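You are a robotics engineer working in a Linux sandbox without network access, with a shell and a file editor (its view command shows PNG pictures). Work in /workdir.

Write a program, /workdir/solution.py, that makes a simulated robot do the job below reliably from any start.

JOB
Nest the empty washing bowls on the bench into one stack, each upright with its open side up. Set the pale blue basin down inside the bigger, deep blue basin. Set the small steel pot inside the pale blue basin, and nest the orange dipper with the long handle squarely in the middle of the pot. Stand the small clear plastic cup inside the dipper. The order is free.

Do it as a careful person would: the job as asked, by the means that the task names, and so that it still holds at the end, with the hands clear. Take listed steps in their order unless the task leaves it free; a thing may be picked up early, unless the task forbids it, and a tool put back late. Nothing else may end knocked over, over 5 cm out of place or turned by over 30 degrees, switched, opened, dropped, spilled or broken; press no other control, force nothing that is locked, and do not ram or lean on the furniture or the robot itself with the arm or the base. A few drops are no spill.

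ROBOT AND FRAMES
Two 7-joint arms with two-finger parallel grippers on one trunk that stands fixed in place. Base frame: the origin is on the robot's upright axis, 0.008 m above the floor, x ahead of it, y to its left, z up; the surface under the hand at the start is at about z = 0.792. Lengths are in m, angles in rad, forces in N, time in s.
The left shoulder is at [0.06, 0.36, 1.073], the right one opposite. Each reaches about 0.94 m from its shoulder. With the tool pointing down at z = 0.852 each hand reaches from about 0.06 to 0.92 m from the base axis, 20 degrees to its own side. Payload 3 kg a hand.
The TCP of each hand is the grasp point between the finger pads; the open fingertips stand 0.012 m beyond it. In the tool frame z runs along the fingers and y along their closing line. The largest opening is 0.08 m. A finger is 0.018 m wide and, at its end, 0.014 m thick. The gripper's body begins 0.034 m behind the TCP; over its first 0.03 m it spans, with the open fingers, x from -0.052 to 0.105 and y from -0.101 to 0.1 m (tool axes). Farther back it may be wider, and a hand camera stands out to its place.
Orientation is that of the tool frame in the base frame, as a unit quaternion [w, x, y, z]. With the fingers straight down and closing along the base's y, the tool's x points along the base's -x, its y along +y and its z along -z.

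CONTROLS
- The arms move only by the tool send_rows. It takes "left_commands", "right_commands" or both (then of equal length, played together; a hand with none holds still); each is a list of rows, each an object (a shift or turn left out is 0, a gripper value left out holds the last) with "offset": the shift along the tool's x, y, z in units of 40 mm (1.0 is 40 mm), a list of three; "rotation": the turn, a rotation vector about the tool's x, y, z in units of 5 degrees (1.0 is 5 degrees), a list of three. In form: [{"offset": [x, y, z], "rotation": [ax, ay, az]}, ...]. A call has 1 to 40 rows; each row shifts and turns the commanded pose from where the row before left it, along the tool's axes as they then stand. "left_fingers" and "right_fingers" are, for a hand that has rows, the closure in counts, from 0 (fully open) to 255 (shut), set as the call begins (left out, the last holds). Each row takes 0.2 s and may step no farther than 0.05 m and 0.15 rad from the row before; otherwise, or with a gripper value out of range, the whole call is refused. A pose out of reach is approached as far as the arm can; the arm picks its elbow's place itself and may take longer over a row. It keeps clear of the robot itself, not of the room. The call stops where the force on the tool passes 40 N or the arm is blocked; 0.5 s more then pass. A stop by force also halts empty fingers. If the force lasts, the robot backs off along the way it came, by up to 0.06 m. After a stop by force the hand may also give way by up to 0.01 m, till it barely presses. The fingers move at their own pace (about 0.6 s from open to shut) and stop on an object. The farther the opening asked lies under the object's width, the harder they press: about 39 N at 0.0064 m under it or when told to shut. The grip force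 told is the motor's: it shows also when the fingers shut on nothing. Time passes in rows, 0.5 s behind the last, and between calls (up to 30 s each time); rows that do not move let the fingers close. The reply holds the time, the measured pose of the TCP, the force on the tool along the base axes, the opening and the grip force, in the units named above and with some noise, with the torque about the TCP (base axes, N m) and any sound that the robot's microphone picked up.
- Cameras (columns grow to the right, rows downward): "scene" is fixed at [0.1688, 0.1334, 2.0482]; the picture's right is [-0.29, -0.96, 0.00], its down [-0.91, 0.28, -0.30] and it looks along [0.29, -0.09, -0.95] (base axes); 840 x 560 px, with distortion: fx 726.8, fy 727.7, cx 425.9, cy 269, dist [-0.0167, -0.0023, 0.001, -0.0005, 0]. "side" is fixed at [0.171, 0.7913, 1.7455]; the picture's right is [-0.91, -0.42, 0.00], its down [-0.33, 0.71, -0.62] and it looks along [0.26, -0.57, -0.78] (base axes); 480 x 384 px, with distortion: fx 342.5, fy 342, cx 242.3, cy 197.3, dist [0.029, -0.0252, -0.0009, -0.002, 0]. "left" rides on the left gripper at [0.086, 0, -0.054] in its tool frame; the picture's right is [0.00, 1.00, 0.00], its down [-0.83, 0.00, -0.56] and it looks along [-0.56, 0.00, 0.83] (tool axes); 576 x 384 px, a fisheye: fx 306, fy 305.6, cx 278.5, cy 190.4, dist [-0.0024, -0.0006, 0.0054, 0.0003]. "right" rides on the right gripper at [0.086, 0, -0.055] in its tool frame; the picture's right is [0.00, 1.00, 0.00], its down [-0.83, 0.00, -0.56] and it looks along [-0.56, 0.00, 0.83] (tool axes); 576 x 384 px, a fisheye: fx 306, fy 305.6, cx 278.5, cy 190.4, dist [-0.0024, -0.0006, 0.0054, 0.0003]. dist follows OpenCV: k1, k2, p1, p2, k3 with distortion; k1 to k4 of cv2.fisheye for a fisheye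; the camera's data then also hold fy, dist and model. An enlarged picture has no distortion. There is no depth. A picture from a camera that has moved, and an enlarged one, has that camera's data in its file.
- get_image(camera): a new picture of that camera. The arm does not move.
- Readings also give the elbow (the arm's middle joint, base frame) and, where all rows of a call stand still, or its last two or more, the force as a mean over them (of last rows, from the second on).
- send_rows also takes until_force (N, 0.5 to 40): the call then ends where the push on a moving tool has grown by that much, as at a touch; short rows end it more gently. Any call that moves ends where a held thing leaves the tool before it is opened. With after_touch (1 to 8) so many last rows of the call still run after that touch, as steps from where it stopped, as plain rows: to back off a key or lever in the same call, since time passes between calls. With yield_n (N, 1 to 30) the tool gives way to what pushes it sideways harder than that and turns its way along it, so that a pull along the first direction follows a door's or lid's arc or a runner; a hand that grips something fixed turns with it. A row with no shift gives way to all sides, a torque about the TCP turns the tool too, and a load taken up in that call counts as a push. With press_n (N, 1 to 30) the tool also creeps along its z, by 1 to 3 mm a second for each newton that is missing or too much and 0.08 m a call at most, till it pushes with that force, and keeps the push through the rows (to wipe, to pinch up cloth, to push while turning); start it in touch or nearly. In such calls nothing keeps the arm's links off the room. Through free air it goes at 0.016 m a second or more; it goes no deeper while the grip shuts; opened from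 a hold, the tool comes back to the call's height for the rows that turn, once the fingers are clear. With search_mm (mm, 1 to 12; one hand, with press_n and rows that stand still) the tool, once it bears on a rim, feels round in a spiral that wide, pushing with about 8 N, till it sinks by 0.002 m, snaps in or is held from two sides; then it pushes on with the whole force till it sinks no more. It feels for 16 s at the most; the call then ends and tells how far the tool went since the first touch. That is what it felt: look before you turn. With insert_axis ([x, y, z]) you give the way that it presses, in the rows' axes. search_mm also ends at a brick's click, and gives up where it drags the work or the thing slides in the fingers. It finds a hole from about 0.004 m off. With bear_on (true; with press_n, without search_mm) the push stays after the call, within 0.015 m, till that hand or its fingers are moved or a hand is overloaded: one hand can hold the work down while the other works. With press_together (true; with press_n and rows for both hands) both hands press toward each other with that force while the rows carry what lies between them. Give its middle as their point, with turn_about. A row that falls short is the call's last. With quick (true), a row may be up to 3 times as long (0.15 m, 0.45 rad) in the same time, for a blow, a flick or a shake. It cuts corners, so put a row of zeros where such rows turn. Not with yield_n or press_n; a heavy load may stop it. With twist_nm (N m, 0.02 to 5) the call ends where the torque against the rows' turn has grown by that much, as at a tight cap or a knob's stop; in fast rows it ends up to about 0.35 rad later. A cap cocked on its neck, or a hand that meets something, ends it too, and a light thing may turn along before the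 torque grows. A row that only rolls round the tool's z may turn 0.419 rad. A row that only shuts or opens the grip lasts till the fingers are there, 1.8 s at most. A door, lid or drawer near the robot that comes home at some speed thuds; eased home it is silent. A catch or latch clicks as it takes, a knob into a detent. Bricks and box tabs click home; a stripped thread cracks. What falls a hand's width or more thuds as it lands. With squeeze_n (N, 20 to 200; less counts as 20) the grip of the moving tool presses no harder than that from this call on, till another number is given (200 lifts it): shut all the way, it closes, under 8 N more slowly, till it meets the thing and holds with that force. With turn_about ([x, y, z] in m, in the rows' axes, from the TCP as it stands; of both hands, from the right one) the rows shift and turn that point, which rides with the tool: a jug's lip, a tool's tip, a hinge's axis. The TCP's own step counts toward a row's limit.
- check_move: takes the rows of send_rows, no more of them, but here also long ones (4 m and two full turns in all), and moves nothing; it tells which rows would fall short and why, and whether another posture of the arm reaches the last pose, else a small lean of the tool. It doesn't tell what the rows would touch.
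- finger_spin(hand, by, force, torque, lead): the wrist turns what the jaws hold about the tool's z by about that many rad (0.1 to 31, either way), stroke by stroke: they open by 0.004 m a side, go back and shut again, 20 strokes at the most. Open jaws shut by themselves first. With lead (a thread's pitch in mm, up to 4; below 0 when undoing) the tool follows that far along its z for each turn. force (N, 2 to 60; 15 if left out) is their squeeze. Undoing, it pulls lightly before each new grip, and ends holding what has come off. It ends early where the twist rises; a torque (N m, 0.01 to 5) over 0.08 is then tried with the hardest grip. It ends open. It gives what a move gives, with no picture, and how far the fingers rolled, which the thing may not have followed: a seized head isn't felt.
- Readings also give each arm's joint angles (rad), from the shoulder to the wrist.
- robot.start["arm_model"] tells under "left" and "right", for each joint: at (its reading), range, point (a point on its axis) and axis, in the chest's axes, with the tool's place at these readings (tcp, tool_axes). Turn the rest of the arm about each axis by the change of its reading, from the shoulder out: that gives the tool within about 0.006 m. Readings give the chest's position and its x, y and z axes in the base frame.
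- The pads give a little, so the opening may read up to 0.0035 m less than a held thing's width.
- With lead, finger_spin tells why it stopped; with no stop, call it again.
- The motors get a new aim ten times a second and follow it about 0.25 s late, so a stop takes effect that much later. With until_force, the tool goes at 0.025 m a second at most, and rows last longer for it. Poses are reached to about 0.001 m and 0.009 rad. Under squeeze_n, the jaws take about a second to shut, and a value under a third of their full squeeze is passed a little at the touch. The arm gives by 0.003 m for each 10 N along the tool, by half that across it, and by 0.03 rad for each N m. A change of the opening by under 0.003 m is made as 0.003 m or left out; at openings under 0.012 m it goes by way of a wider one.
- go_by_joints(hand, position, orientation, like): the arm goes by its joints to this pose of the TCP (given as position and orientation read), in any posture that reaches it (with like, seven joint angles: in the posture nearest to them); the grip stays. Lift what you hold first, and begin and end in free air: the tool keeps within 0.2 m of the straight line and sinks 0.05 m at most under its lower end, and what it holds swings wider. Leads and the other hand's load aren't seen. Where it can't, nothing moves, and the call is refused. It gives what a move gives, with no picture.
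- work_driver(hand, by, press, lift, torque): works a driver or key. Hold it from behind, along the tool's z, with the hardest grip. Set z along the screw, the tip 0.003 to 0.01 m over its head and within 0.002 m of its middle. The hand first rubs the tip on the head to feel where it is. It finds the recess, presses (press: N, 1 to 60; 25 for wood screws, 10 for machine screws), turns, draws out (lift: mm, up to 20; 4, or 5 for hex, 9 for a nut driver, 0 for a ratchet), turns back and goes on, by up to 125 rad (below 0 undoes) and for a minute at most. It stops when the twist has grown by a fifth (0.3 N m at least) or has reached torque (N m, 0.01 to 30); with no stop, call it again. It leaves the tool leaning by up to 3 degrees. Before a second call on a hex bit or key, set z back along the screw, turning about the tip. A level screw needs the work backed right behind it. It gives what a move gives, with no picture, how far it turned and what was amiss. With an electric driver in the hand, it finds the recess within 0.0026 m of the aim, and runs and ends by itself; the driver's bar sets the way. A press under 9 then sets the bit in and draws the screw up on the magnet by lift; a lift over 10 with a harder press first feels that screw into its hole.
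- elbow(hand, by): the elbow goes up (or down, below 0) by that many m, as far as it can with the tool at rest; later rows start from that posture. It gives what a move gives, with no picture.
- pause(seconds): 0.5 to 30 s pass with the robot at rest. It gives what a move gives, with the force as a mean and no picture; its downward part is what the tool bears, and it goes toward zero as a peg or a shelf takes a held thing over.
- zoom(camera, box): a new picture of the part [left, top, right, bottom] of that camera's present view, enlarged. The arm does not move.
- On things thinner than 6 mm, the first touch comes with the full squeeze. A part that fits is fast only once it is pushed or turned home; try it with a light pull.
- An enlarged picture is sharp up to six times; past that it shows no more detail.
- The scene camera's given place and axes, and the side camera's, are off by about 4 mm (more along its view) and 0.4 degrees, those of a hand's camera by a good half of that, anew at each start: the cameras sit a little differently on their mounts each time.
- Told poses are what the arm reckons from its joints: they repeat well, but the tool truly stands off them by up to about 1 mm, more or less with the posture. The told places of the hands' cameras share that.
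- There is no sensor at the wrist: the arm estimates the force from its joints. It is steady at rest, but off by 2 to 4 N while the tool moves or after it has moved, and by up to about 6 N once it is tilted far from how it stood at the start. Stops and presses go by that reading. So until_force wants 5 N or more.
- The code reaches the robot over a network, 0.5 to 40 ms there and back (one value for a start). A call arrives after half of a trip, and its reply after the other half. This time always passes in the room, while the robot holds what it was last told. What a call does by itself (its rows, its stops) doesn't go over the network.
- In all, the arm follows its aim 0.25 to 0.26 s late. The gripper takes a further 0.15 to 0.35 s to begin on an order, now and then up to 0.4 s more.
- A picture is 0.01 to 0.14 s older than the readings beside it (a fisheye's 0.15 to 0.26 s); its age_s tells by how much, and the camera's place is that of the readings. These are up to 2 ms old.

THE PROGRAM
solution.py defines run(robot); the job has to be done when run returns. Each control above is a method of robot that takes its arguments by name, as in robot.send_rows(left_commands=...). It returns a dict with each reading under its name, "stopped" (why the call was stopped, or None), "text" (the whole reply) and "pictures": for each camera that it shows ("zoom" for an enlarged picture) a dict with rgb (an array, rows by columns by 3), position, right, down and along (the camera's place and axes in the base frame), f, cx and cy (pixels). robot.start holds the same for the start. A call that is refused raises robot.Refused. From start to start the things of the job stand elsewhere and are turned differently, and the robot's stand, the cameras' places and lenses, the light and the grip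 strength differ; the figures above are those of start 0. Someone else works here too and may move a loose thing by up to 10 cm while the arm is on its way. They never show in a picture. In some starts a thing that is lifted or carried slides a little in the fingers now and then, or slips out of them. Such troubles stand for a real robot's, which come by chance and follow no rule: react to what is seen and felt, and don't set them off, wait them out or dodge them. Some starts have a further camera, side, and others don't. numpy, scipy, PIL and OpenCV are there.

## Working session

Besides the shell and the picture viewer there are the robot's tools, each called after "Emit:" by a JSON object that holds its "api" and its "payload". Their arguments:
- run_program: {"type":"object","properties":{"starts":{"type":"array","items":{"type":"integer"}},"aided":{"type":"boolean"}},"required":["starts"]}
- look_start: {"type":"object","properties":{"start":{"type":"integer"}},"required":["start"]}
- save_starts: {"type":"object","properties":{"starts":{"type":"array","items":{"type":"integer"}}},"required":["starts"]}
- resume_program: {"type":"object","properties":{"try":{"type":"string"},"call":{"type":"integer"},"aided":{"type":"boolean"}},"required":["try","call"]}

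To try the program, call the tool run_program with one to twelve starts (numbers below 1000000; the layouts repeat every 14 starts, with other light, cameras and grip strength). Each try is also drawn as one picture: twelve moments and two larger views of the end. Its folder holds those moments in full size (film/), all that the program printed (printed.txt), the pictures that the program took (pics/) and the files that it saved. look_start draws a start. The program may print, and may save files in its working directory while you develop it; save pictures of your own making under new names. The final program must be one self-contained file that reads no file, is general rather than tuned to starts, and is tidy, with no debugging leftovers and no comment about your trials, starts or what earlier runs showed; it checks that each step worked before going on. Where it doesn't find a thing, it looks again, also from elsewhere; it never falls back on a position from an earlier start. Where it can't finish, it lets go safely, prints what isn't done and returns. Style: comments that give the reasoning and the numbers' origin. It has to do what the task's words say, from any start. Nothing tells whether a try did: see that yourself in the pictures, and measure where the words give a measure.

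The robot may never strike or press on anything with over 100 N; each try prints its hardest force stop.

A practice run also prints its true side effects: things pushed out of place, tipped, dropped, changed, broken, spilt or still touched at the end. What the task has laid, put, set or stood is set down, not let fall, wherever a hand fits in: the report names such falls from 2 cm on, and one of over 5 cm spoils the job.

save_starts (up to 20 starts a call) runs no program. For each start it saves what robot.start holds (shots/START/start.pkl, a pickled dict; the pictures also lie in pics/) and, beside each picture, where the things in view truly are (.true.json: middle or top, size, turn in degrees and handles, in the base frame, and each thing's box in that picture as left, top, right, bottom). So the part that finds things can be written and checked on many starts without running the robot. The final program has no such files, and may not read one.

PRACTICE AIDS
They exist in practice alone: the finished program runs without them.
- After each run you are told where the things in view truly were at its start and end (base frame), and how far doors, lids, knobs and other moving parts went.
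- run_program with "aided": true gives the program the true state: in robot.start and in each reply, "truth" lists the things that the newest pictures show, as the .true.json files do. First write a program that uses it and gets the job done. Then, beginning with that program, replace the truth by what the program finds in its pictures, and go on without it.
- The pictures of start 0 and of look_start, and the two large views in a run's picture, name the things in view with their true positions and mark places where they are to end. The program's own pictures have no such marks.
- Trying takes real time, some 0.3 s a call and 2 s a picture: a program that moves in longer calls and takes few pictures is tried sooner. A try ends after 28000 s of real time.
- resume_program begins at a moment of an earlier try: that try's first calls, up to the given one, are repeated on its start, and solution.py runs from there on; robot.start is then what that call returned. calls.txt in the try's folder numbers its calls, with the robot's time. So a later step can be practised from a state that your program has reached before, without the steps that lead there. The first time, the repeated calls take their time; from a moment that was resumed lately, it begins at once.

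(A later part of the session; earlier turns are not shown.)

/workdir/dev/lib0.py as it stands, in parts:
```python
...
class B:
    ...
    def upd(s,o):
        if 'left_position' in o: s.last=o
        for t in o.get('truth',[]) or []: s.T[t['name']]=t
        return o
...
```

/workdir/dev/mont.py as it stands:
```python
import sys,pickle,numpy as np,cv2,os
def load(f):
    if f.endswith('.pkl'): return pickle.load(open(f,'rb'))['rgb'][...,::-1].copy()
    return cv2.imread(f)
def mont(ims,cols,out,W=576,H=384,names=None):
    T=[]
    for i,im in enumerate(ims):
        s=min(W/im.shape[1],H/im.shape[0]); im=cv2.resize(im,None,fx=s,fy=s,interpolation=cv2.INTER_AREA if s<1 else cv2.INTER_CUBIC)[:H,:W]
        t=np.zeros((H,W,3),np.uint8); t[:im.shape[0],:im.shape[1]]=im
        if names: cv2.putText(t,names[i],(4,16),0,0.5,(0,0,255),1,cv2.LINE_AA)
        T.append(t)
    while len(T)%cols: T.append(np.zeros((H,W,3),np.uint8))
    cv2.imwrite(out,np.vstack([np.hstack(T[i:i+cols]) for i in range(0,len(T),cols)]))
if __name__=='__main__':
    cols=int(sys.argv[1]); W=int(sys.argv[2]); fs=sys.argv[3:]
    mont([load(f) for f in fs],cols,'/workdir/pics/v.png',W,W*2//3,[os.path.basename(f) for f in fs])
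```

View /workdir/pics/v.png

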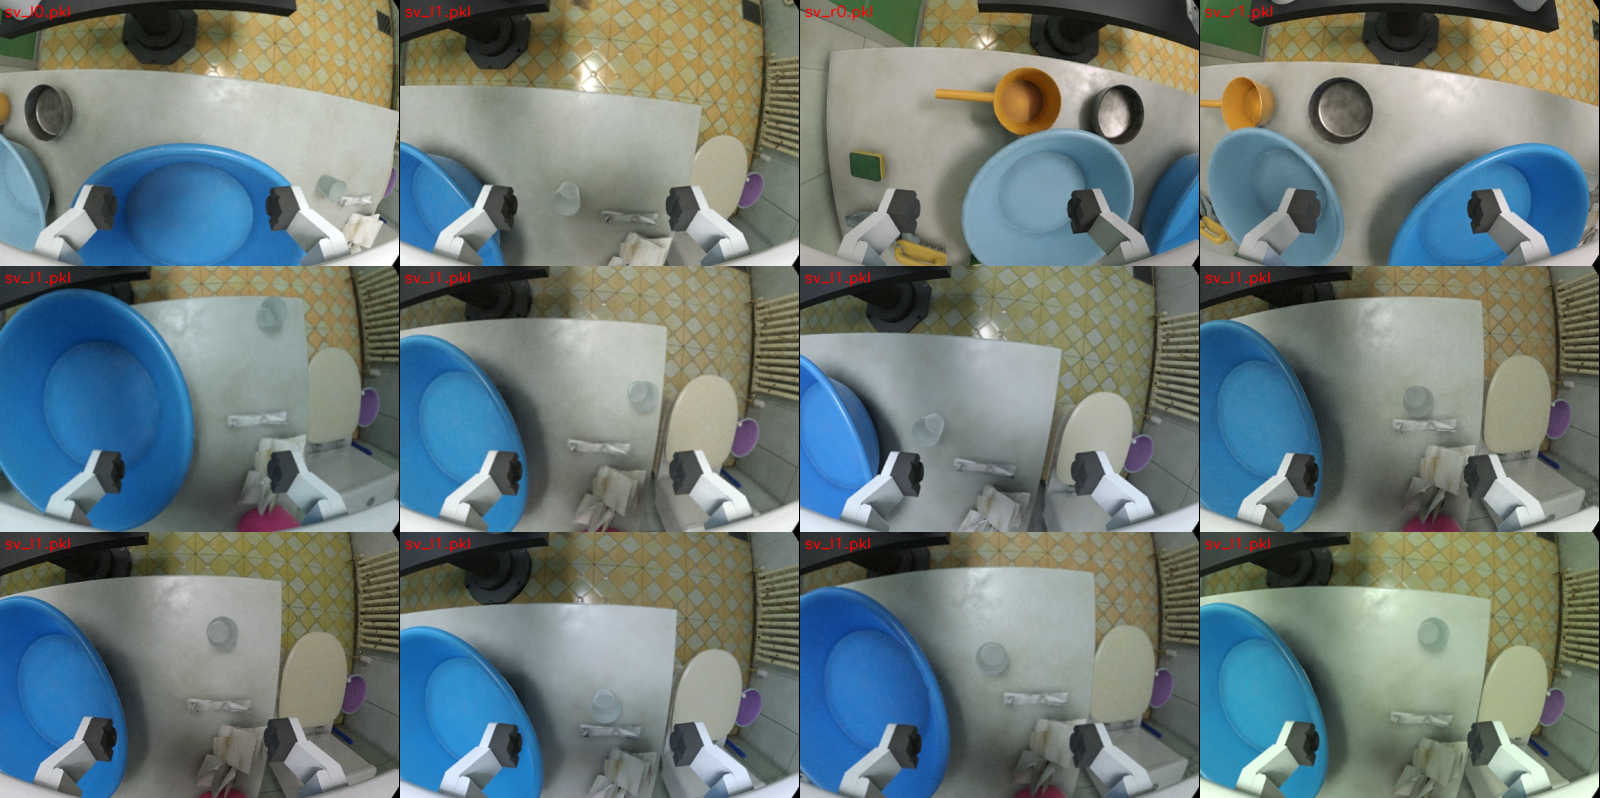

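```bash
mkdir -p /workdir/dev/src; cd /workdir/dev; cat > src/01_head.py <<'EOF'
"""Nest five washing bowls into one stack: big basin, pale basin, steel pot, dipper, clear cup.

Every bowl is modelled as a thin cone with a floor and a rim. The hand cameras find a bowl by
matching that model's outline to the edges in their pictures: on the bench, in the fingers and
in the stack. Each bowl is pinched by its wall, carried over, lowered until it touches and let
go. After every step the program looks at what really happened and goes on from there.
"""
import itertools
from dataclasses import dataclass, replace

import cv2
import numpy as np
from scipy.spatial.transform import Rotation

DEG = np.pi / 180
UP = np.array([0.0, 0.0, 1.0])


# ---------------------------------------------------------------------------------------------
# Poses are 4 x 4 matrices. The helpers also take arrays of arguments and give arrays of poses.
# ---------------------------------------------------------------------------------------------

def shift(x=0.0, y=0.0, z=0.0):
    vector = np.stack(np.broadcast_arrays(x, y, z), -1)
    pose = np.tile(np.eye(4), vector.shape[:-1] + (1, 1))
    pose[..., :3, 3] = vector
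    return pose


def turn(x=0.0, y=0.0, z=0.0):
    """The pose turned by the rotation vector (x, y, z)."""
    vector = np.stack(np.broadcast_arrays(x, y, z), -1).astype(float)
    pose = np.tile(np.eye(4), vector.shape[:-1] + (1, 1))
    matrices = Rotation.from_rotvec(vector.reshape(-1, 3)).as_matrix()
    pose[..., :3, :3] = matrices.reshape(vector.shape[:-1] + (3, 3))
    return pose


def inverse(pose):
    return np.linalg.inv(pose)


def apply(pose, points):
    return points @ np.swapaxes(pose[..., :3, :3], -1, -2) + pose[..., None, :3, 3]


def unit(vectors):
    return vectors / (np.linalg.norm(vectors, axis=-1, keepdims=True) + 1e-12)


def heading(vector):
    return np.arctan2(vector[1], vector[0])


def wrap(angle):
    return (angle + np.pi) % (2 * np.pi) - np.pi


def tilt_of(pose):
    return np.arccos(np.clip(pose[2, 2], -1, 1))


def turn_between(a, b):
    """Rotation vector from pose a to pose b, in a's axes."""
    return Rotation.from_matrix(a[:3, :3].T @ b[:3, :3]).as_rotvec()


def at_height(pose, z):
    return shift(z=z - pose[2, 3]) @ pose


def ring(radius, z, count):
    angles = np.arange(count) * 2 * np.pi / count
    return np.stack([radius * np.cos(angles), radius * np.sin(angles), np.full(count, z)], -1)


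EOF
cat > src/02_shapes.py <<'EOF'
# ---------------------------------------------------------------------------------------------
# The bowls. A bowl's frame has its origin under the middle of its floor, z toward the opening
# and x along the handle. Only the proportions are taken from here; the cameras measure the size.
# ---------------------------------------------------------------------------------------------

FLOOR = 0.004  # thickness of every bowl's floor
WALL = 0.003  # and of its wall


@dataclass(frozen=True)
class Shape:
    name: str
    foot: float  # radius of the wall's middle at the foot
    rim: float  # radius of the rim's middle line
    height: float  # height of that line
    lip: float  # half the rim's thickness; the basins' rims are rolled
    blueness: tuple  # range of (blue - red) / (blue + red), wide enough for any colour cast
    handle: tuple = None  # its root, its tip and its radius
    clear: bool = False

    @property
    def slope(self):
        return (self.rim - self.foot) / self.height

    def radius_at(self, z):
        return self.foot + self.slope * z


BIG = Shape("big blue basin", 0.165, 0.2435, 0.169, 0.009, (0.35, 1.0))
PALE = Shape("pale blue basin", 0.114, 0.1775, 0.123, 0.008, (0.05, 0.5))
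POT = Shape("steel pot", 0.0635, 0.066, 0.050, 0.0022, (-0.35, 0.35))
DIPPER = Shape("orange dipper", 0.0485, 0.061, 0.084, 0.0015, (-1.0, -0.3),
               handle=((0.061, 0, 0.072), (0.1725, 0, 0.083), 0.009))
CUP = Shape("clear cup", 0.022, 0.030, 0.069, 0.001, (-1.0, 1.0), clear=True)
ORDER = (BIG, PALE, POT, DIPPER, CUP)


@dataclass(frozen=True, eq=False)
class Bowl:
    """A bowl as it was seen; match is the share of its outline that the pictures confirmed."""
    shape: Shape
    pose: np.ndarray
    scale: float = 1.0
    match: float = 0.0

    @property
    def place(self):
        return self.pose[:3, 3]

    @property
    def middle(self):
        return self.point(0, 0, self.shape.height / 2)

    def point(self, x, y, z):
        return apply(self.pose, self.scale * np.array([[x, y, z]]))[0]

    def local(self, points):
        return apply(inverse(self.pose), points) / self.scale


def first_hit(shape, eye, rays):
    """The least t at which eye + t * ray meets the bowl, all in the bowl's frame."""
    ex, ey, ez = np.moveaxis(eye, -1, 0)
    x, y, z = np.moveaxis(rays, -1, 0)
    eye_radius = shape.radius_at(ez)
    a = x * x + y * y - (shape.slope * z) ** 2
    b = ex * x + ey * y - eye_radius * shape.slope * z
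    c = ex * ex + ey * ey - eye_radius ** 2
    least = np.full(x.shape, np.inf, np.float32)
    with np.errstate(invalid="ignore", divide="ignore"):
        root = np.sqrt(b * b - a * c)
        for t in ((-b - root) / a, (-b + root) / a):
            height = ez + t * z
            least = np.where((t > 0) & (t < least) & (height > 0) & (height < shape.height),
                             t, least)
        # The floor is a disc; a flat ring stands in for the rim.
        for height, inner, outer in ((FLOOR / 2, 0, shape.foot),
                                     (shape.height, shape.rim - shape.lip, shape.rim + shape.lip)):
            t = (height - ez) / z
            radius = np.hypot(ex + t * x, ey + t * y)
            least = np.where((t > 0) & (t < least) & (radius >= inner) & (radius < outer), t, least)
    return least


def outline(shape, eyes, count):
    """The edges that a bowl shows to each of the eyes: points, tangents and whether in sight."""
    eye = eyes[:, None, :]
    parts = []

    def tube(middle, along, radius):
        side = radius * unit(np.cross(along, middle - eye))
        parts.extend([(middle + side, along, True), (middle - side, along, True)])

    around = np.cross(UP, ring(1, 0, count))
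    tube(ring(shape.rim, shape.height, count), around, shape.lip)
    parts.append((ring(shape.foot + WALL / 2, 0.001, count), around, True))
    parts.append((ring(shape.radius_at(FLOOR) - WALL, FLOOR, count), around, True))

    # The wall's two contour lines lie where the line of sight grazes the cone.
    grazing = shape.radius_at(eye[..., 2]) / (np.hypot(eye[..., 0], eye[..., 1]) + 1e-9)
    heights = np.linspace(0.1, 0.9, count // 4) * (shape.height - shape.lip)
    radii = shape.radius_at(heights) + WALL / 2
    for sign in (-1, 1):
        angle = np.arctan2(eye[..., 1], eye[..., 0]) + sign * np.arccos(np.clip(grazing, -1, 1))
        outward = np.stack([np.cos(angle), np.sin(angle), 0 * angle], -1)
        parts.append((outward * radii[:, None] + UP * heights[:, None],
                      outward * shape.slope + UP, np.abs(grazing) < 1))

    if shape.handle:
        root, tip, radius = shape.handle
        tube(np.linspace(root, tip, count // 3 + 1)[1:], unit(np.subtract(tip, root)), radius)

    sizes = [(len(eyes), part[0].shape[-2]) for part in parts]
    points, tangents = (
        np.concatenate([np.broadcast_to(part[i], size + (3,)) for part, size in zip(parts, sizes)],
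                       1, dtype=np.float32) for i in (0, 1))
    exists = np.concatenate([np.broadcast_to(part[2], size) for part, size in zip(parts, sizes)], 1)
    eye = eye.astype(np.float32)
    rays = points - eye
    # A point is hidden when its own bowl lies more than 5 mm in front of it.
    hidden = (1 - first_hit(shape, eye, rays)) * np.linalg.norm(rays, axis=-1) > 0.005
    return points, tangents, exists & (shape.clear | ~hidden)


EOF
cat > src/03_vision.py <<'EOF'
# ---------------------------------------------------------------------------------------------
# Seeing
# ---------------------------------------------------------------------------------------------

def hand_boxes(opening):
    """The hand as boxes (low corner, high corner) in the tool frame: fingers, then the rest.

    A finger is 14 mm thick at its end and thickens to 26 mm toward the gripper's body.
    """
    fingers = []
    for back, front, thickness in ((0.0, 0.012, 0.017), (-0.012, 0.0, 0.022),
                                   (-0.034, -0.012, 0.026)):
        for near in (opening / 2, -opening / 2 - thickness):
            fingers.append(((-0.0105, near, back), (0.0105, near + thickness, front)))
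    return fingers, [((-0.022, -0.101, -0.100), (0.022, 0.101, -0.034)),  # the body's ends
                     ((-0.032, -0.070, -0.125), (0.032, 0.070, -0.034)),  # its middle
                     ((-0.052, -0.022, -0.085), (0.105, 0.022, -0.034)),  # the camera's mount
                     ((-0.050, -0.050, -0.290), (0.050, 0.050, -0.100))]  # the wrist


class View:
    """One picture of a hand camera, prepared for matching outlines."""

    def __init__(self, picture, tool, opening):
        self.picture = picture
        self.eye = np.array(picture["position"], float)
        self.axes = np.array([picture["right"], picture["down"], picture["along"]], float)
        rgb = cv2.GaussianBlur(picture["rgb"].astype(np.float32), (0, 0), 1.0)
        self.size = rgb.shape[:2]
        self.blueness = (rgb[..., 2] - rgb[..., 0]) / (rgb[..., 2] + rgb[..., 0] + 8)
        self.edges = self._edges(rgb)
        self.rays = self._rays()
        self.open_view = self._open_view(tool, opening)
        self._fields = {}

    def _bend(self, angle):
        """The fisheye's radius in focal lengths for a ray this far off its axis."""
        return angle * np.polyval([*self.picture["dist"][::-1], 1], angle * angle).astype(angle.dtype)

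    def project(self, points):
        """Column and row of points that are given in the camera's axes."""
        x, y, z = np.moveaxis(points.astype(np.float32), -1, 0)
        off_axis = np.hypot(x, y) + 1e-9
        gain = self._bend(np.arctan2(off_axis, z)) / off_axis
        data = self.picture
        return (np.float32(data["cx"]) + np.float32(data["f"]) * gain * x,
                np.float32(data["cy"]) + np.float32(data["fy"]) * gain * y)

    def pixels(self, points):
        return self.project((points - self.eye) @ self.axes.T)

    def _rays(self):
        rows, columns = np.indices(self.size)
        x = (columns - self.picture["cx"]) / self.picture["f"]
        y = (rows - self.picture["cy"]) / self.picture["fy"]
        radius = np.hypot(x, y) + 1e-9
        angles = np.linspace(0, 1.5, 100)
        angle = np.interp(radius, self._bend(angles), angles)
        gain = np.sin(angle) / radius
        return (np.stack([x * gain, y * gain, np.cos(angle)], -1) @ self.axes).astype(np.float32)

    @staticmethod
    def _edges(rgb):
        """Thin edges as (cos, sin) of twice their normal's angle, so texture cancels out.

        The weight saturates a little above the grain: the clear cup's faint edges then count
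        nearly as much as the basins' strong ones.
        """
        gx, gy = (cv2.Scharr(rgb, cv2.CV_32F, *order) / 32 for order in ((1, 0), (0, 1)))
        xx, yy, xy = (gx * gx).mean(-1), (gy * gy).mean(-1), (gx * gy).mean(-1)
        energy = xx + yy
        normal = np.arctan2(2 * xy, xx - yy) / 2
        rows, columns = np.indices(energy.shape, np.float32)

        def beside(step):
            return cv2.remap(energy, columns + step * np.cos(normal), rows + step * np.sin(normal),
                             cv2.INTER_LINEAR, borderMode=cv2.BORDER_REPLICATE)

        crest = (energy >= beside(1)) & (energy > beside(-1))
        # A soft shadow is as steep four pixels to either side; a real edge is not.
        shading = np.minimum(beside(4), beside(-4))
        grain = max(4 * np.percentile(energy, 30), 1.0)
        weight = crest / (energy + 2 * shading + grain)
        return np.stack([(xx - yy) * weight, 2 * xy * weight], -1).astype(np.float32)

    def field(self, blur):
        """The edges spread over about blur pixels; a clean edge keeps the value 1 on its crest."""
        if blur not in self._fields:
            spread = cv2.GaussianBlur(self.edges, (0, 0), blur) * (blur * np.sqrt(2 * np.pi))
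            self._fields[blur] = spread.astype(np.float32)
        return self._fields[blur]

    def _open_view(self, tool, opening):
        """False where the camera's own hand fills the picture."""
        mask = np.ones(self.size, np.uint8)
        fingers, _ = hand_boxes(opening)
        for box in fingers:
            corners = apply(tool, np.array(list(itertools.product(*zip(*box)))))
            hull = cv2.convexHull(np.stack(self.pixels(corners), -1).round().astype(np.int32))
            cv2.fillConvexPoly(mask, hull, 0)
        return cv2.erode(mask, np.ones((7, 7), np.uint8)) > 0

    def sight(self, others):
        """How far each pixel can see before the hand or one of the other bowls is in the way."""
        reach = np.where(self.open_view, 9, 0).astype(np.float32)
        for bowl in others:
            if not bowl.shape.clear:
                rays = self.rays @ bowl.pose[:3, :3].astype(np.float32)
                eye = bowl.local(self.eye[None])[0].astype(np.float32)
                reach = np.minimum(reach, np.float32(bowl.scale) * first_hit(bowl.shape, eye, rays))
        return reach


class Matcher:
    """Rates poses of one bowl by how well its outline lies on the edges of some views."""

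    def __init__(self, shape, views, others=()):
        self.shape = shape
        self.views = [(view, view.sight(others)) for view in views]

    def rate(self, poses, scales, blur, count=48):
        """Mean agreement (0 to 1) of the outline's visible points, for each pose."""
        scales = np.broadcast_to(scales, len(poses))
        agreement, seen = np.zeros((2, len(poses)))
        for view, sight in self.views:
            away = poses[:, :3, 3] - view.eye
            eyes = -np.einsum("nij,ni->nj", poses[:, :3, :3], away) / scales[:, None]
            points, tangents, visible = outline(self.shape, eyes, count)
            to_camera = (view.axes @ poses[:, :3, :3] * scales[:, None, None]).astype(np.float32)
            to_camera = np.swapaxes(to_camera, 1, 2)
            points = points @ to_camera + (away @ view.axes.T)[:, None].astype(np.float32)
            u, v = view.project(points)
            du, dv = np.subtract(view.project(points + 0.001 * tangents @ to_camera), (u, v))
            # Outside the picture the sight reads 0, so such points don't count either.
            visible &= (np.linalg.norm(points, axis=-1)
                        < cv2.remap(sight, u, v, cv2.INTER_NEAREST) + 0.012)
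            field = cv2.remap(view.field(blur), u, v, cv2.INTER_LINEAR)
            along = ((field[..., 0] * (dv * dv - du * du) - field[..., 1] * 2 * du * dv)
                     / (du * du + dv * dv + 1e-9))
            agreement += (np.tanh(1.5 * along) * visible).sum(1)
            seen += visible.sum(1)
        # The added count keeps a few lucky points from outweighing a whole outline.
        return agreement / (seen + 0.5 * count)

    def has_colour(self, poses):
        """For each pose: whether the bowl's middle has the right colour in half of the views."""
        middles = apply(poses, np.array([[0, 0, self.shape.height / 2]]))[:, 0]
        low, high = self.shape.blueness
        right, seen = np.zeros((2, len(poses)))
        for view, sight in self.views:
            u, v = (np.round(value).astype(int) for value in view.pixels(middles))
            inside = (u >= 0) & (u < view.size[1]) & (v >= 0) & (v < view.size[0])
            u, v = u * inside, v * inside
            visible = inside & (np.linalg.norm(middles - view.eye, axis=-1) < sight[v, u] + 0.012)
            right += visible & (view.blueness[v, u] > low) & (view.blueness[v, u] < high)
            seen += visible
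        return (right > 0) & (2 * right >= seen)

    def refine(self, bowl, spread, blurs=(6, 3, 1.5), pivot=None):
        """Climb from a guess to the best matching pose near it.

        spread holds the expected errors: x, y, z, turns about x, y, z (about the pivot) and
        relative size. A cloud of trials moves to its best fifth and takes on that fifth's
        form, which copes with narrow valleys such as that between distance and size.
        """
        pivot = bowl.place if pivot is None else pivot
        random = np.random.default_rng(0)

        def varied(steps):
            errors = steps * spread
            return (shift(*(pivot + errors[:, :3]).T) @ turn(*errors[:, 3:6].T)
                    @ shift(*-pivot) @ bowl.pose), bowl.scale * (1 + errors[:, 6])

        mean, cloud = np.zeros(7), np.eye(7)
        for blur in np.repeat(blurs, 7):
            steps = random.multivariate_normal(mean, cloud, 150)
            # The slight pull toward the guess settles what the pictures leave open.
            merit = self.rate(*varied(steps), blur) - 0.002 * (steps ** 2).sum(1)
            best = steps[np.argsort(-merit)[:30]] - mean
            cloud = 0.3 * cloud + 0.7 * best.T @ best / len(best) + 1e-6 * np.eye(7)
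            mean = mean + best.mean(0)
        poses, scales = varied(mean[None])
        return Bowl(self.shape, poses[0], scales[0], self.rate(poses, scales, 2)[0])

    def search(self, poses, scale, spread, tries):
        """Refine the best few of many guesses; gives the results, best first."""
        poses = poses[self.has_colour(poses)]
        if not len(poses):
            return []
        merit = np.concatenate([self.rate(poses[i:i + 2000], scale, 4, 16)
                                for i in range(0, len(poses), 2000)])
        results = []
        for _ in range(tries):
            best = poses[np.argmax(merit)]
            results.append(self.refine(Bowl(self.shape, best, scale), spread, (3, 1.5)))
            # The next try starts 2 cm away or turned by some 30 degrees at least.
            merit[(np.linalg.norm(poses[:, :3, 3] - best[:3, 3], axis=1) < 0.02)
                  & (np.linalg.norm(poses[:, :3, :3] - best[:3, :3], axis=(1, 2)) < 0.7)] = -1
        return sorted(results, key=lambda bowl: -bowl.match)


EOF
cat > ds.py <<'EOF'
import glob,pickle,time,sys,os
import numpy as np,cv2
exec(''.join(open(f).read() for f in sorted(glob.glob('/workdir/dev/src/*.py'))))
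from mont import mont
NAMES={BIG:'big blue basin',PALE:'pale blue basin',POT:'steel pot',DIPPER:'orange water dipper',CUP:'clear dosing cup'}
def tool_of(st,h):
    q=st[h+'_orientation']; T=shift(*st[h+'_position']); T[:3,:3]=Rotation.from_quat([*q[1:],q[0]]).as_matrix(); return T
def loadview(f):
    p=pickle.load(open(f,'rb')); st=p['state']
    h=min(('left','right'),key=lambda h:np.linalg.norm(np.array(st[h+'_position'])-p['position']))
    v=View(p,tool_of(st,h),st[h+'_opening']); v.truth=p.get('truth'); v.tool=tool_of(st,h); return v
def truebowl(T,shape):
    t=T[NAMES[shape]]; c=np.array(t['centre']); c[2]-=t['size'][2]/2
    P=shift(*c)@turn(z=t['yaw']*DEG)
    if shape.handle: P=P@shift(-0.055)
    return Bowl(shape,P)
def overlay(v,bowls,s=2,mask=True):
    im=v.picture['rgb'][...,::-1].copy()
    if mask: im[~v.open_view]//=2
    im=cv2.resize(im,None,fx=s,fy=s,interpolation=cv2.INTER_CUBIC)
    for b in bowls:
        P,_,vis=outline(b.shape,b.local(v.eye[None]),48)
        W=apply(b.pose,P[0]*b.scale)[vis[0]]
        for u in np.stack(v.pixels(W),-1):
            if np.all(np.abs(u)<5000): cv2.circle(im,tuple(np.round((u+.5)*s-.5).astype(int).tolist()),2,(0,0,255),-1)
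    return im
EOF
cat > t2.py <<'EOF'
from ds import *
for d in sorted(glob.glob('/workdir/runs/008_*')):
    V=[loadview(f) for f in sorted(glob.glob(d+'/sv*.pkl'))]; T=V[-1].truth
    found=[]; print(d); z=0.8
    for sh in ORDER:
        t0=time.time(); m=Matcher(sh,V,found)
        x,y=np.meshgrid(np.arange(.2,.95,.008),np.arange(-.8,.95,.008)); P=shift(x.ravel(),y.ravel(),z)
        if sh.handle: P=P[m.has_colour(P)]; P=(P[:,None]@turn(z=np.arange(0,360,6)*DEG)[None]).reshape(-1,4,4)
        r=m.search(P,1.0,np.array([.006,.006,.008,0,0,.06 if sh.handle else 0,.03]),3)
        b=r[0]; t=truebowl(T,sh); found.append(b)
        if sh is BIG: z=b.place[2]
        alt=[round(c.match,2) for c in r[1:] if np.linalg.norm(c.place-b.place)>.015]
        print('  ',sh.name.ljust(16),np.round((b.place-t.place)*1000,1),round(b.scale,3),round(b.match,2),alt,round(time.time()-t0,1),'s',round(wrap(heading(b.pose[:3,0])-heading(t.pose[:3,0]))/DEG,1) if sh.handle else '')
EOF
python t2.py
```

```text
/workdir/runs/008_start101
   big blue basin   [3.4 4.7 1.5] 1.024 0.58 [] 0.9 s 
   pale blue basin  [-3.8  1.5 -0.7] 0.987 0.62 [] 0.9 s 
   steel pot        [-2.2  3.2 -2.2] 1.007 0.71 [] 1.1 s 
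   orange dipper    [-3.8 -0.7  2.1] 1.013 0.62 [] 1.8 s -0.2
   clear cup        [-0.   4.5 -2.6] 0.997 0.52 [np.float64(0.47), np.float64(0.3)] 1.3 s 
/workdir/runs/008_start102
   big blue basin   [-2.2  0.3  3.5] 1.009 0.6 [] 0.8 s 
   pale blue basin  [ 1.1  0.7 -0.5] 0.989 0.64 [] 0.8 s 
   steel pot        [-0.7  0.1 -2. ] 1.013 0.69 [] 1.2 s 
   orange dipper    [ 2.2 -3.2  1.9] 1.024 0.67 [] 1.8 s 6.3
   clear cup        [-2.9  1.7 -1.8] 1.017 0.53 [np.float64(0.4), np.float64(0.3)] 1.4 s 
/workdir/runs/008_start103
   big blue basin   [ 3.7  3.6 -2.5] 1.022 0.57 [] 0.9 s 
   pale blue basin  [ 0.9  1.  -2.6] 0.987 0.63 [] 0.9 s 
   steel pot        [ 1.   1.1 -7.3] 1.022 0.74 [] 1.2 s 
   orange dipper    [ 2.4 -1.  -3.3] 1.022 0.69 [] 1.6 s -0.9
   clear cup        [-1.6  4.3  2.6] 1.006 0.63 [np.float64(0.42), np.float64(0.37)] 1.3 s 
/workdir/runs/008_start106
   big blue basin   [-4.8  0.2  7.1] 0.993 0.62 [] 0.9 s 
   pale blue basin  [-2.9  3.   4.6] 0.988 0.67 [] 0.9 s 
   steel pot        [-2.1  3.6  3.1] 1.016 0.72 [] 1.2 s 
   orange dipper    [-1.9  0.5  4.2] 1.021 0.71 [] 2.1 s -0.6
   clear cup        [ 1.3  0.1 -1.8] 1.012 0.62 [np.float64(0.43), np.float64(0.38)] 1.3 s 
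/workdir/runs/008_start107
   big blue basin   [-1.2 -3.9 -0.3] 1.001 0.6 [] 0.8 s 
   pale blue basin  [-2.6 -0.7 -1.4] 0.98 0.66 [] 0.8 s 
   steel pot        [-0.8 -1.4 -1.4] 0.997 0.69 [] 1.2 s 
   orange dipper    [-0.8 -1.6  1.1] 1.004 0.71 [] 2.6 s -0.3
   clear cup        [-2.  -0.7  0.9] 1.013 0.64 [np.float64(0.39), np.float64(0.33)] 1.3 s 
/workdir/runs/008_start109
   big blue basin   [-0.3 -0.7  6. ] 1.004 0.6 [] 0.9 s 
   pale blue basin  [-1.2 -1.8  0.8] 0.984 0.66 [] 1.0 s 
   steel pot        [ 0.3 -2.  -2.9] 1.016 0.73 [] 1.3 s 
   orange dipper    [-0.4 -3.8  1. ] 1.009 0.73 [] 1.9 s -0.5
   clear cup        [ 1.2  1.  -2. ] 1.028 0.68 [np.float64(0.48), np.float64(0.35)] 1.4 s 
/workdir/runs/008_start110
   big blue basin   [-1.2 -0.7  3.7] 0.994 0.6 [] 0.9 s 
   pale blue basin  [-0.4 -2.  -7.4] 0.997 0.6 [] 0.9 s 
   steel pot        [-4.4 -1.1 -7.3] 1.023 0.67 [] 1.3 s 
   orange dipper    [-2.4 -4.8 -4.1] 1.015 0.65 [] 2.2 s -0.0
   clear cup        [  3.    2.1 -13.8] 1.051 0.64 [np.float64(0.39), np.float64(0.39)] 1.4 s 
/workdir/runs/008_start111
   big blue basin   [-1.3 -1.3  1.5] 0.998 0.62 [] 0.9 s 
   pale blue basin  [-2.  -3.2 -0.4] 0.987 0.66 [] 1.0 s 
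   steel pot        [-1.9 -1.7 -2.9] 1.012 0.7 [] 1.3 s 
   orange dipper    [-0.6 -4.4  6.1] 1.017 0.68 [] 2.3 s -0.2
   clear cup        [-1.9  1.4  5.8] 1.003 0.67 [np.float64(0.36), np.float64(0.3)] 1.4 s 
/workdir/runs/008_start99
   big blue basin   [ 2.5 -3.2  1.5] 1.02 0.6 [] 0.8 s 
   pale blue basin  [-0.4 -0.4  1.3] 0.987 0.62 [] 0.8 s 
   steel pot        [-1.  -1.3  0.8] 1.007 0.74 [] 1.2 s 
   orange dipper    [ 0.3 -3.3  2. ] 1.019 0.72 [] 5.0 s -0.2
   clear cup        [-3.2 -1.3  2.4] 1.006 0.55 [np.float64(0.47), np.float64(0.39)] 1.3 s 
```

```bash
cd /workdir/dev; cat > t3.py <<'EOF'
from ds import *
Vs=[]
for s in range(20):
    d=pickle.load(open(f'/workdir/shots/{s}/start.pkl','rb'))
    for h in('left','right'): Vs.append(View(d['pictures'][h],tool_of(d,h),0.08)); Vs[-1].tool=tool_of(d,h)
for v in Vs[:12:2]:
    p=v.picture; print(np.round(apply(inverse(v.tool),v.eye[None])[0],4),np.round(v.axes[2]@v.tool[:3,:3],3),p['f'],p['fy'],p['cx'],p['cy'],p['dist'])
# rectify on the plane x=+0.009 (finger's side face)
ims=[]
for v in Vs:
    z,y=np.meshgrid(np.arange(0.025,-0.035,-0.00015),np.r_[np.arange(-0.08,-0.03,0.00015),np.arange(0.03,0.08,0.00015)],indexing='ij')
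    P=apply(v.tool,np.stack([0*y+0.009,y,z],-1).reshape(-1,3)).reshape(*y.shape,3)
    u,w=v.pixels(P); im=cv2.remap(v.picture['rgb'][...,::-1].copy(),u,w,cv2.INTER_CUBIC); 
    for yy in(-.06,-.05,-.04,.04,.05,.06):
        for zz in(.01,0,-.01,-.02):
            i=np.argmin(abs(z[:,0]-zz)); j=np.argmin(abs(y[0]-yy)); cv2.circle(im,(int(j),int(i)),2,(0,0,255),-1)
    ims.append(im)
mont(ims[:6],2,'/workdir/pics/v.png',668,400)
EOF
python t3.py
```

```text
[ 0.086   0.0012 -0.055 ] [-0.563  0.001  0.826] 306.0 305.6 278.5 190.4 [-0.0024 -0.0006  0.0054  0.0003]
[ 0.086   0.0016 -0.0548] [-0.562 -0.001  0.827] 306.0 305.6 278.5 190.4 [-0.0024 -0.0006  0.0054  0.0003]
[ 0.0859  0.0011 -0.0547] [-0.561 -0.002  0.827] 306.0 305.6 278.5 190.4 [-0.0024 -0.0006  0.0054  0.0003]
[ 0.086   0.0011 -0.0552] [-0.562 -0.     0.827] 306.0 305.6 278.5 190.4 [-0.0024 -0.0006  0.0054  0.0003]
[ 0.0859  0.0015 -0.0548] [-0.562 -0.     0.827] 306.0 305.6 278.5 190.4 [-0.0024 -0.0006  0.0054  0.0003]
[ 0.0859  0.0013 -0.0551] [-0.561 -0.     0.828] 306.0 305.6 278.5 190.4 [-0.0024 -0.0006  0.0054  0.0003]
```

View /workdir/pics/v.png

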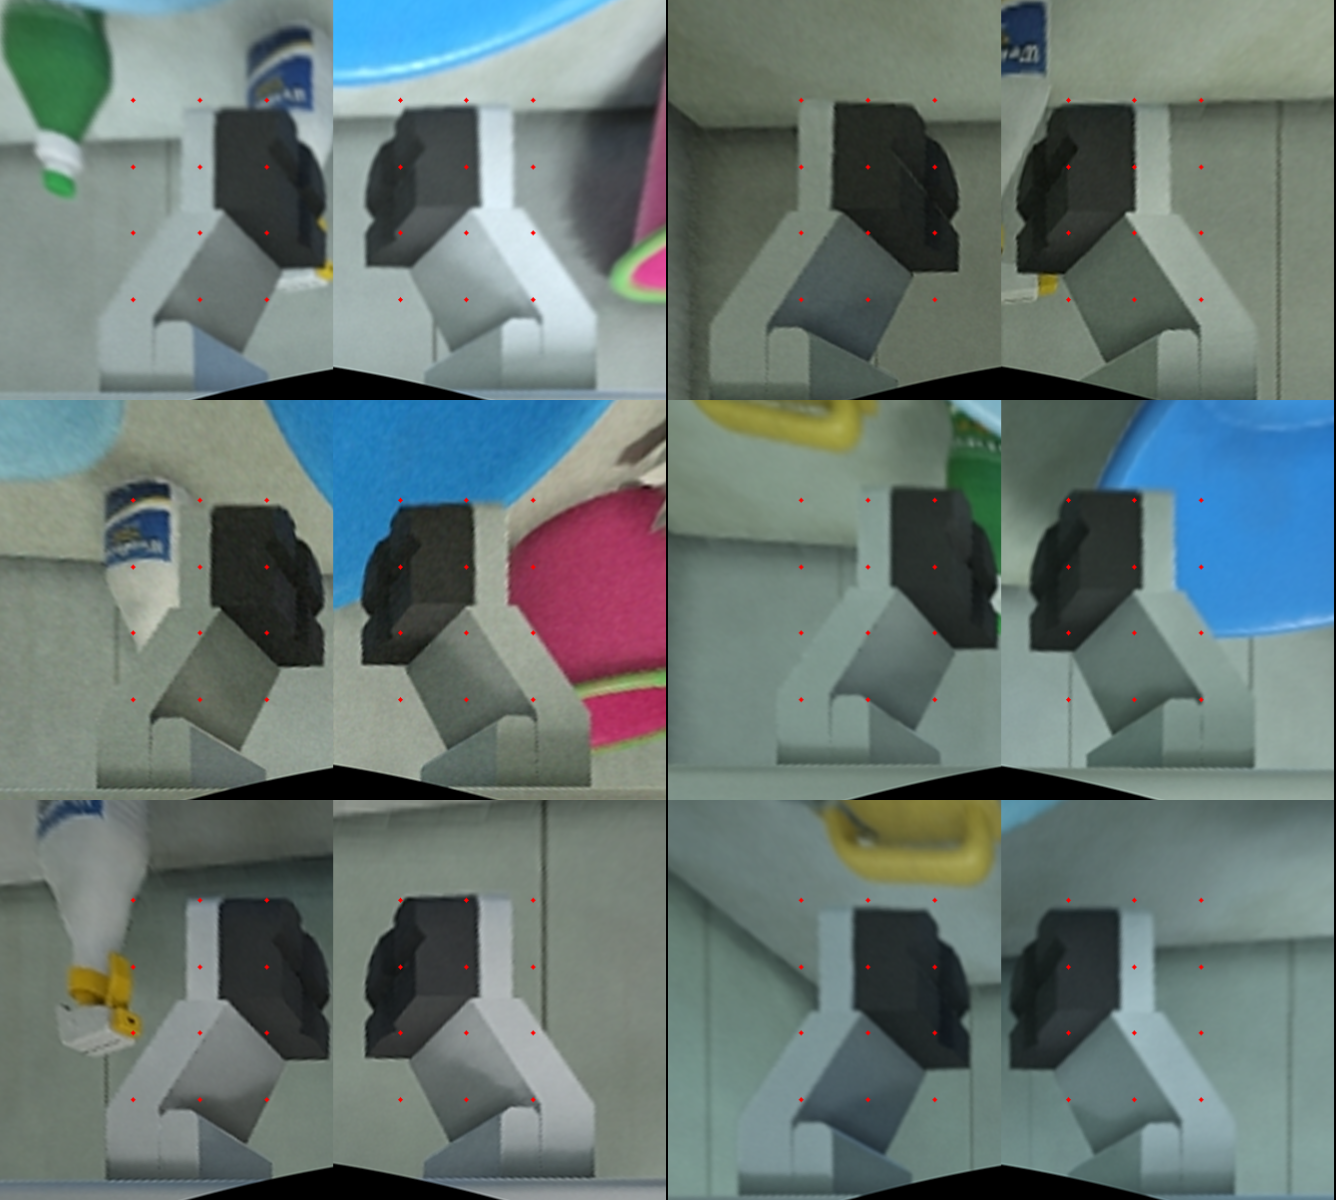

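```bash
cd /workdir/dev; python - <<'EOF'
s=open('src/03_vision.py').read()
s=s.replace('''class View:
    """One picture of a hand camera, prepared for matching outlines."""

    def __init__(self, picture, tool, opening):
        self.picture = picture
        self.eye = np.array(picture["position"], float)
''','''def climb(merit, size, blurs):
    """Maximise merit(trials, blur) over vectors whose parts are expected within about +-1.

    A cloud of trials moves to its best fifth and takes on that fifth's form, which copes with
    narrow valleys such as that between distance and size.
    """
    random = np.random.default_rng(0)
    mean, cloud = np.zeros(size), np.eye(size)
    for blur in np.repeat(blurs, 7):
        trials = random.multivariate_normal(mean, cloud, 150)
        # The slight pull toward zero settles what the pictures leave open.
        merits = merit(trials, blur) - 0.002 * (trials ** 2).sum(1)
        best = trials[np.argsort(-merits)[:30]] - mean
        cloud = 0.3 * cloud + 0.7 * best.T @ best / len(best) + 1e-6 * np.eye(size)
        mean = mean + best.mean(0)
    return mean


class View:
    """One picture of a hand camera, prepared for matching outlines."""

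    def __init__(self, picture, tool, opening, mount_error=(0, 0, 0)):
        self.picture, self.tool, self.opening = picture, tool, opening
        self.eye = picture["position"] + tool[:3, :3] @ mount_error
''')
s=s.replace("self._open_view(tool, opening)","self._open_view()").replace("def _open_view(self, tool, opening):","def _open_view(self):").replace("hand_boxes(opening)\n        for box","hand_boxes(self.opening)\n        for box").replace("corners = apply(tool,","corners = apply(self.tool,")
s=s.replace('''    def _open_view(self):''','''    def agreement(self, points, tangents, blur):
        """Pixels of model points (camera axes), and how well an edge runs along each (up to 1)."""
        u, v = self.project(points)
        du, dv = np.subtract(self.project(points + 0.001 * tangents), (u, v))
        field = cv2.remap(self.field(blur), u, v, cv2.INTER_LINEAR)
        along = ((field[..., 0] * (dv * dv - du * du) - field[..., 1] * 2 * du * dv)
                 / (du * du + dv * dv + 1e-9))
        return u, v, np.tanh(1.5 * along)

    def _open_view(self):''')
a=s.index("            u, v = view.project(points)\n"); b=s.index("            seen += visible.sum(1)")
s=s[:a]+'''            u, v, along = view.agreement(points, tangents @ to_camera, blur)
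            # Outside the picture the sight reads 0, so such points don't count either.
            visible &= (np.linalg.norm(points, axis=-1)
                        < cv2.remap(sight, u, v, cv2.INTER_NEAREST) + 0.012)
            agreement += (along * visible).sum(1)
'''+s[b:]
a=s.index("        relative size. A cloud"); b=s.index("        def varied")
s=s[:a]+'''        relative size.
        """
        pivot = bowl.place if pivot is None else pivot

'''+s[b:]
a=s.index("        mean, cloud = np.zeros(7)"); b=s.index("        return Bowl(self.shape, poses[0]")
s=s[:a]+'''        best = climb(lambda steps, blur: self.rate(*varied(steps), blur), 7, blurs)
        poses, scales = varied(best[None])
'''+s[b:]
s=s.replace('''class Matcher:''','''def mount_error(views):
    """How far a hand camera sits from its told place (tool axes), going by the finger pads.

    The told place is some 2 to 4 mm off, which would be half of the room left in the stack.
    """
    # Four crisp edges of a black rubber pad, with y counted from its gripping face.
    corners = np.array([(0.0088, 0.001, 0.0095), (0.0088, 0.0088, 0.0095),
                        (0.0088, 0.0088, -0.0055), (-0.0088, 0.0088, -0.0055),
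                        (-0.0088, 0.001, -0.0055)])
    pad = np.linspace(corners[:-1], corners[1:], 8, axis=1)[:, 1:-1].reshape(-1, 3)
    along = np.repeat(unit(np.diff(corners, axis=0)), 6, axis=0)

    def merit(trials, blur):
        total = 0
        for view in views:
            points, tangents = (np.concatenate([half, half * (1, -1, 1)])
                                for half in (pad + (0, view.opening / 2, 0), along))
            points = apply(view.tool, points - 0.004 * trials[:, None]) - view.eye
            tangents = tangents @ view.tool[:3, :3].T
            total += view.agreement(points @ view.axes.T, tangents @ view.axes.T, blur)[2].mean(1)
        return total / len(views)

    return 0.004 * climb(merit, 3, (6, 3, 1.5))


class Matcher:''')
open('src/03_vision.py','w').write(s)
s=open('ds.py').read()
s=s.replace("def loadview(f):","def loadview(f,mount=None):").replace("st[h+'_opening']); v.truth","st[h+'_opening'],mount[h] if mount else (0,0,0)); v.hand=h; v.truth")
s+='''
def startviews(d):
    import json,re
    out={}
    for h in('left','right'):
        p=json.load(open(f'{d}/pics/000_{h}.json')); p['rgb']=cv2.imread(f'{d}/pics/000_{h}.png')[...,::-1]
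        out[h]=p
    return out
'''
open('ds.py','w').write(s)
s=open('t2.py').read()
s=s.replace("    found=[];","    M={h:mount_error([v for v in V if v.hand==h]) for h in('left','right')}; V=[loadview(f,M) for f in sorted(glob.glob(d+'/sv*.pkl'))]\n    found=[];")
s=s.replace("print(d);","").replace("from ds import *","from ds import *\nE={}")
s=s[:s.index("        print('  '")]+"        E.setdefault(sh.name,[]).append([*(b.place-t.place)*1000,(b.scale-1)*100,b.match])\nfor k,e in E.items(): print(k,np.round(np.mean(e,0),2),np.round(np.std(e,0),2))\n"
open('t2.py','w').write(s)
EOF
cat > t3.py <<'EOF'
from ds import *
E=[]
for s in range(20):
    d=pickle.load(open(f'/workdir/shots/{s}/start.pkl','rb'))
    for h in('left','right'):
        v=View(d['pictures'][h],tool_of(d,h),0.08); e=mount_error([v]); E.append(v.axes@v.tool[:3,:3]@e*1000)
E=np.array(E); print(np.round(E.T,1)); print(E.mean(0),E.std(0))
EOF
python t3.py; python t2.py
```

```text
[[-2.   2.4 -1.4 -2.3 -2.3  2.2 -1.4  2.  -1.9  0.1 -0.4  3.  -0.1 -1.8
  -0.1 -1.9 -1.1 -0.4  1.1  1.9 -1.4  3.6  3.2  0.3 -1.6 -0.8 -2.5 -0.1
   0.3  0.3  1.   1.2 -0.6 -3.7  0.3 -1.1 -1.1 -0.1  0.2 -1.1]
 [ 0.4  2.1  0.6  1.4  1.   0.4  0.4  2.8  0.4 -1.   0.9 -0.  -0.2 -1.2
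  -0.8 -0.1  1.9  0.8  2.7  0.1 -2.   1.7 -1.1  0.8  1.  -0.3 -0.4  2.3
  -0.5  0.5  3.4 -0.1  0.6  1.3 -0.2  0.7 -0.3 -0.6  2.2 -0.4]
 [ 1.8  6.4  1.2 -2.5 -0.2  2.2 -1.4 -1.   2.8 -0.6  0.4 -6.3 -0.9  3.5
   2.5  3.6  1.7  6.2  2.  -0.9  0.5  2.2  0.8  2.8  2.6 -1.3  1.6  0.9
  -1.  -4.6  0.7 -2.3 -0.9 -0.8  3.   1.4 -3.4  0.2  1.9  5.2]]
[-0.20646625  0.52903946  0.75363743] [1.68075205 1.17988672 2.60557991]
big blue basin [-0.4  -1.05  3.96  0.79  0.6 ] [3.32 1.36 2.5  0.95 0.02]
pale blue basin [-0.94 -1.26 -1.25 -1.22  0.64] [1.23 1.03 2.21 0.39 0.03]
steel pot [-1.05 -1.36 -2.35  1.29  0.72] [1.77 1.18 1.93 0.62 0.03]
orange dipper [-0.27 -3.34  0.71  1.62  0.69] [1.57 1.11 1.83 0.53 0.03]
clear cup [-0.74 -0.22  0.21  1.13  0.61] [0.87 1.16 2.63 0.99 0.06]
```

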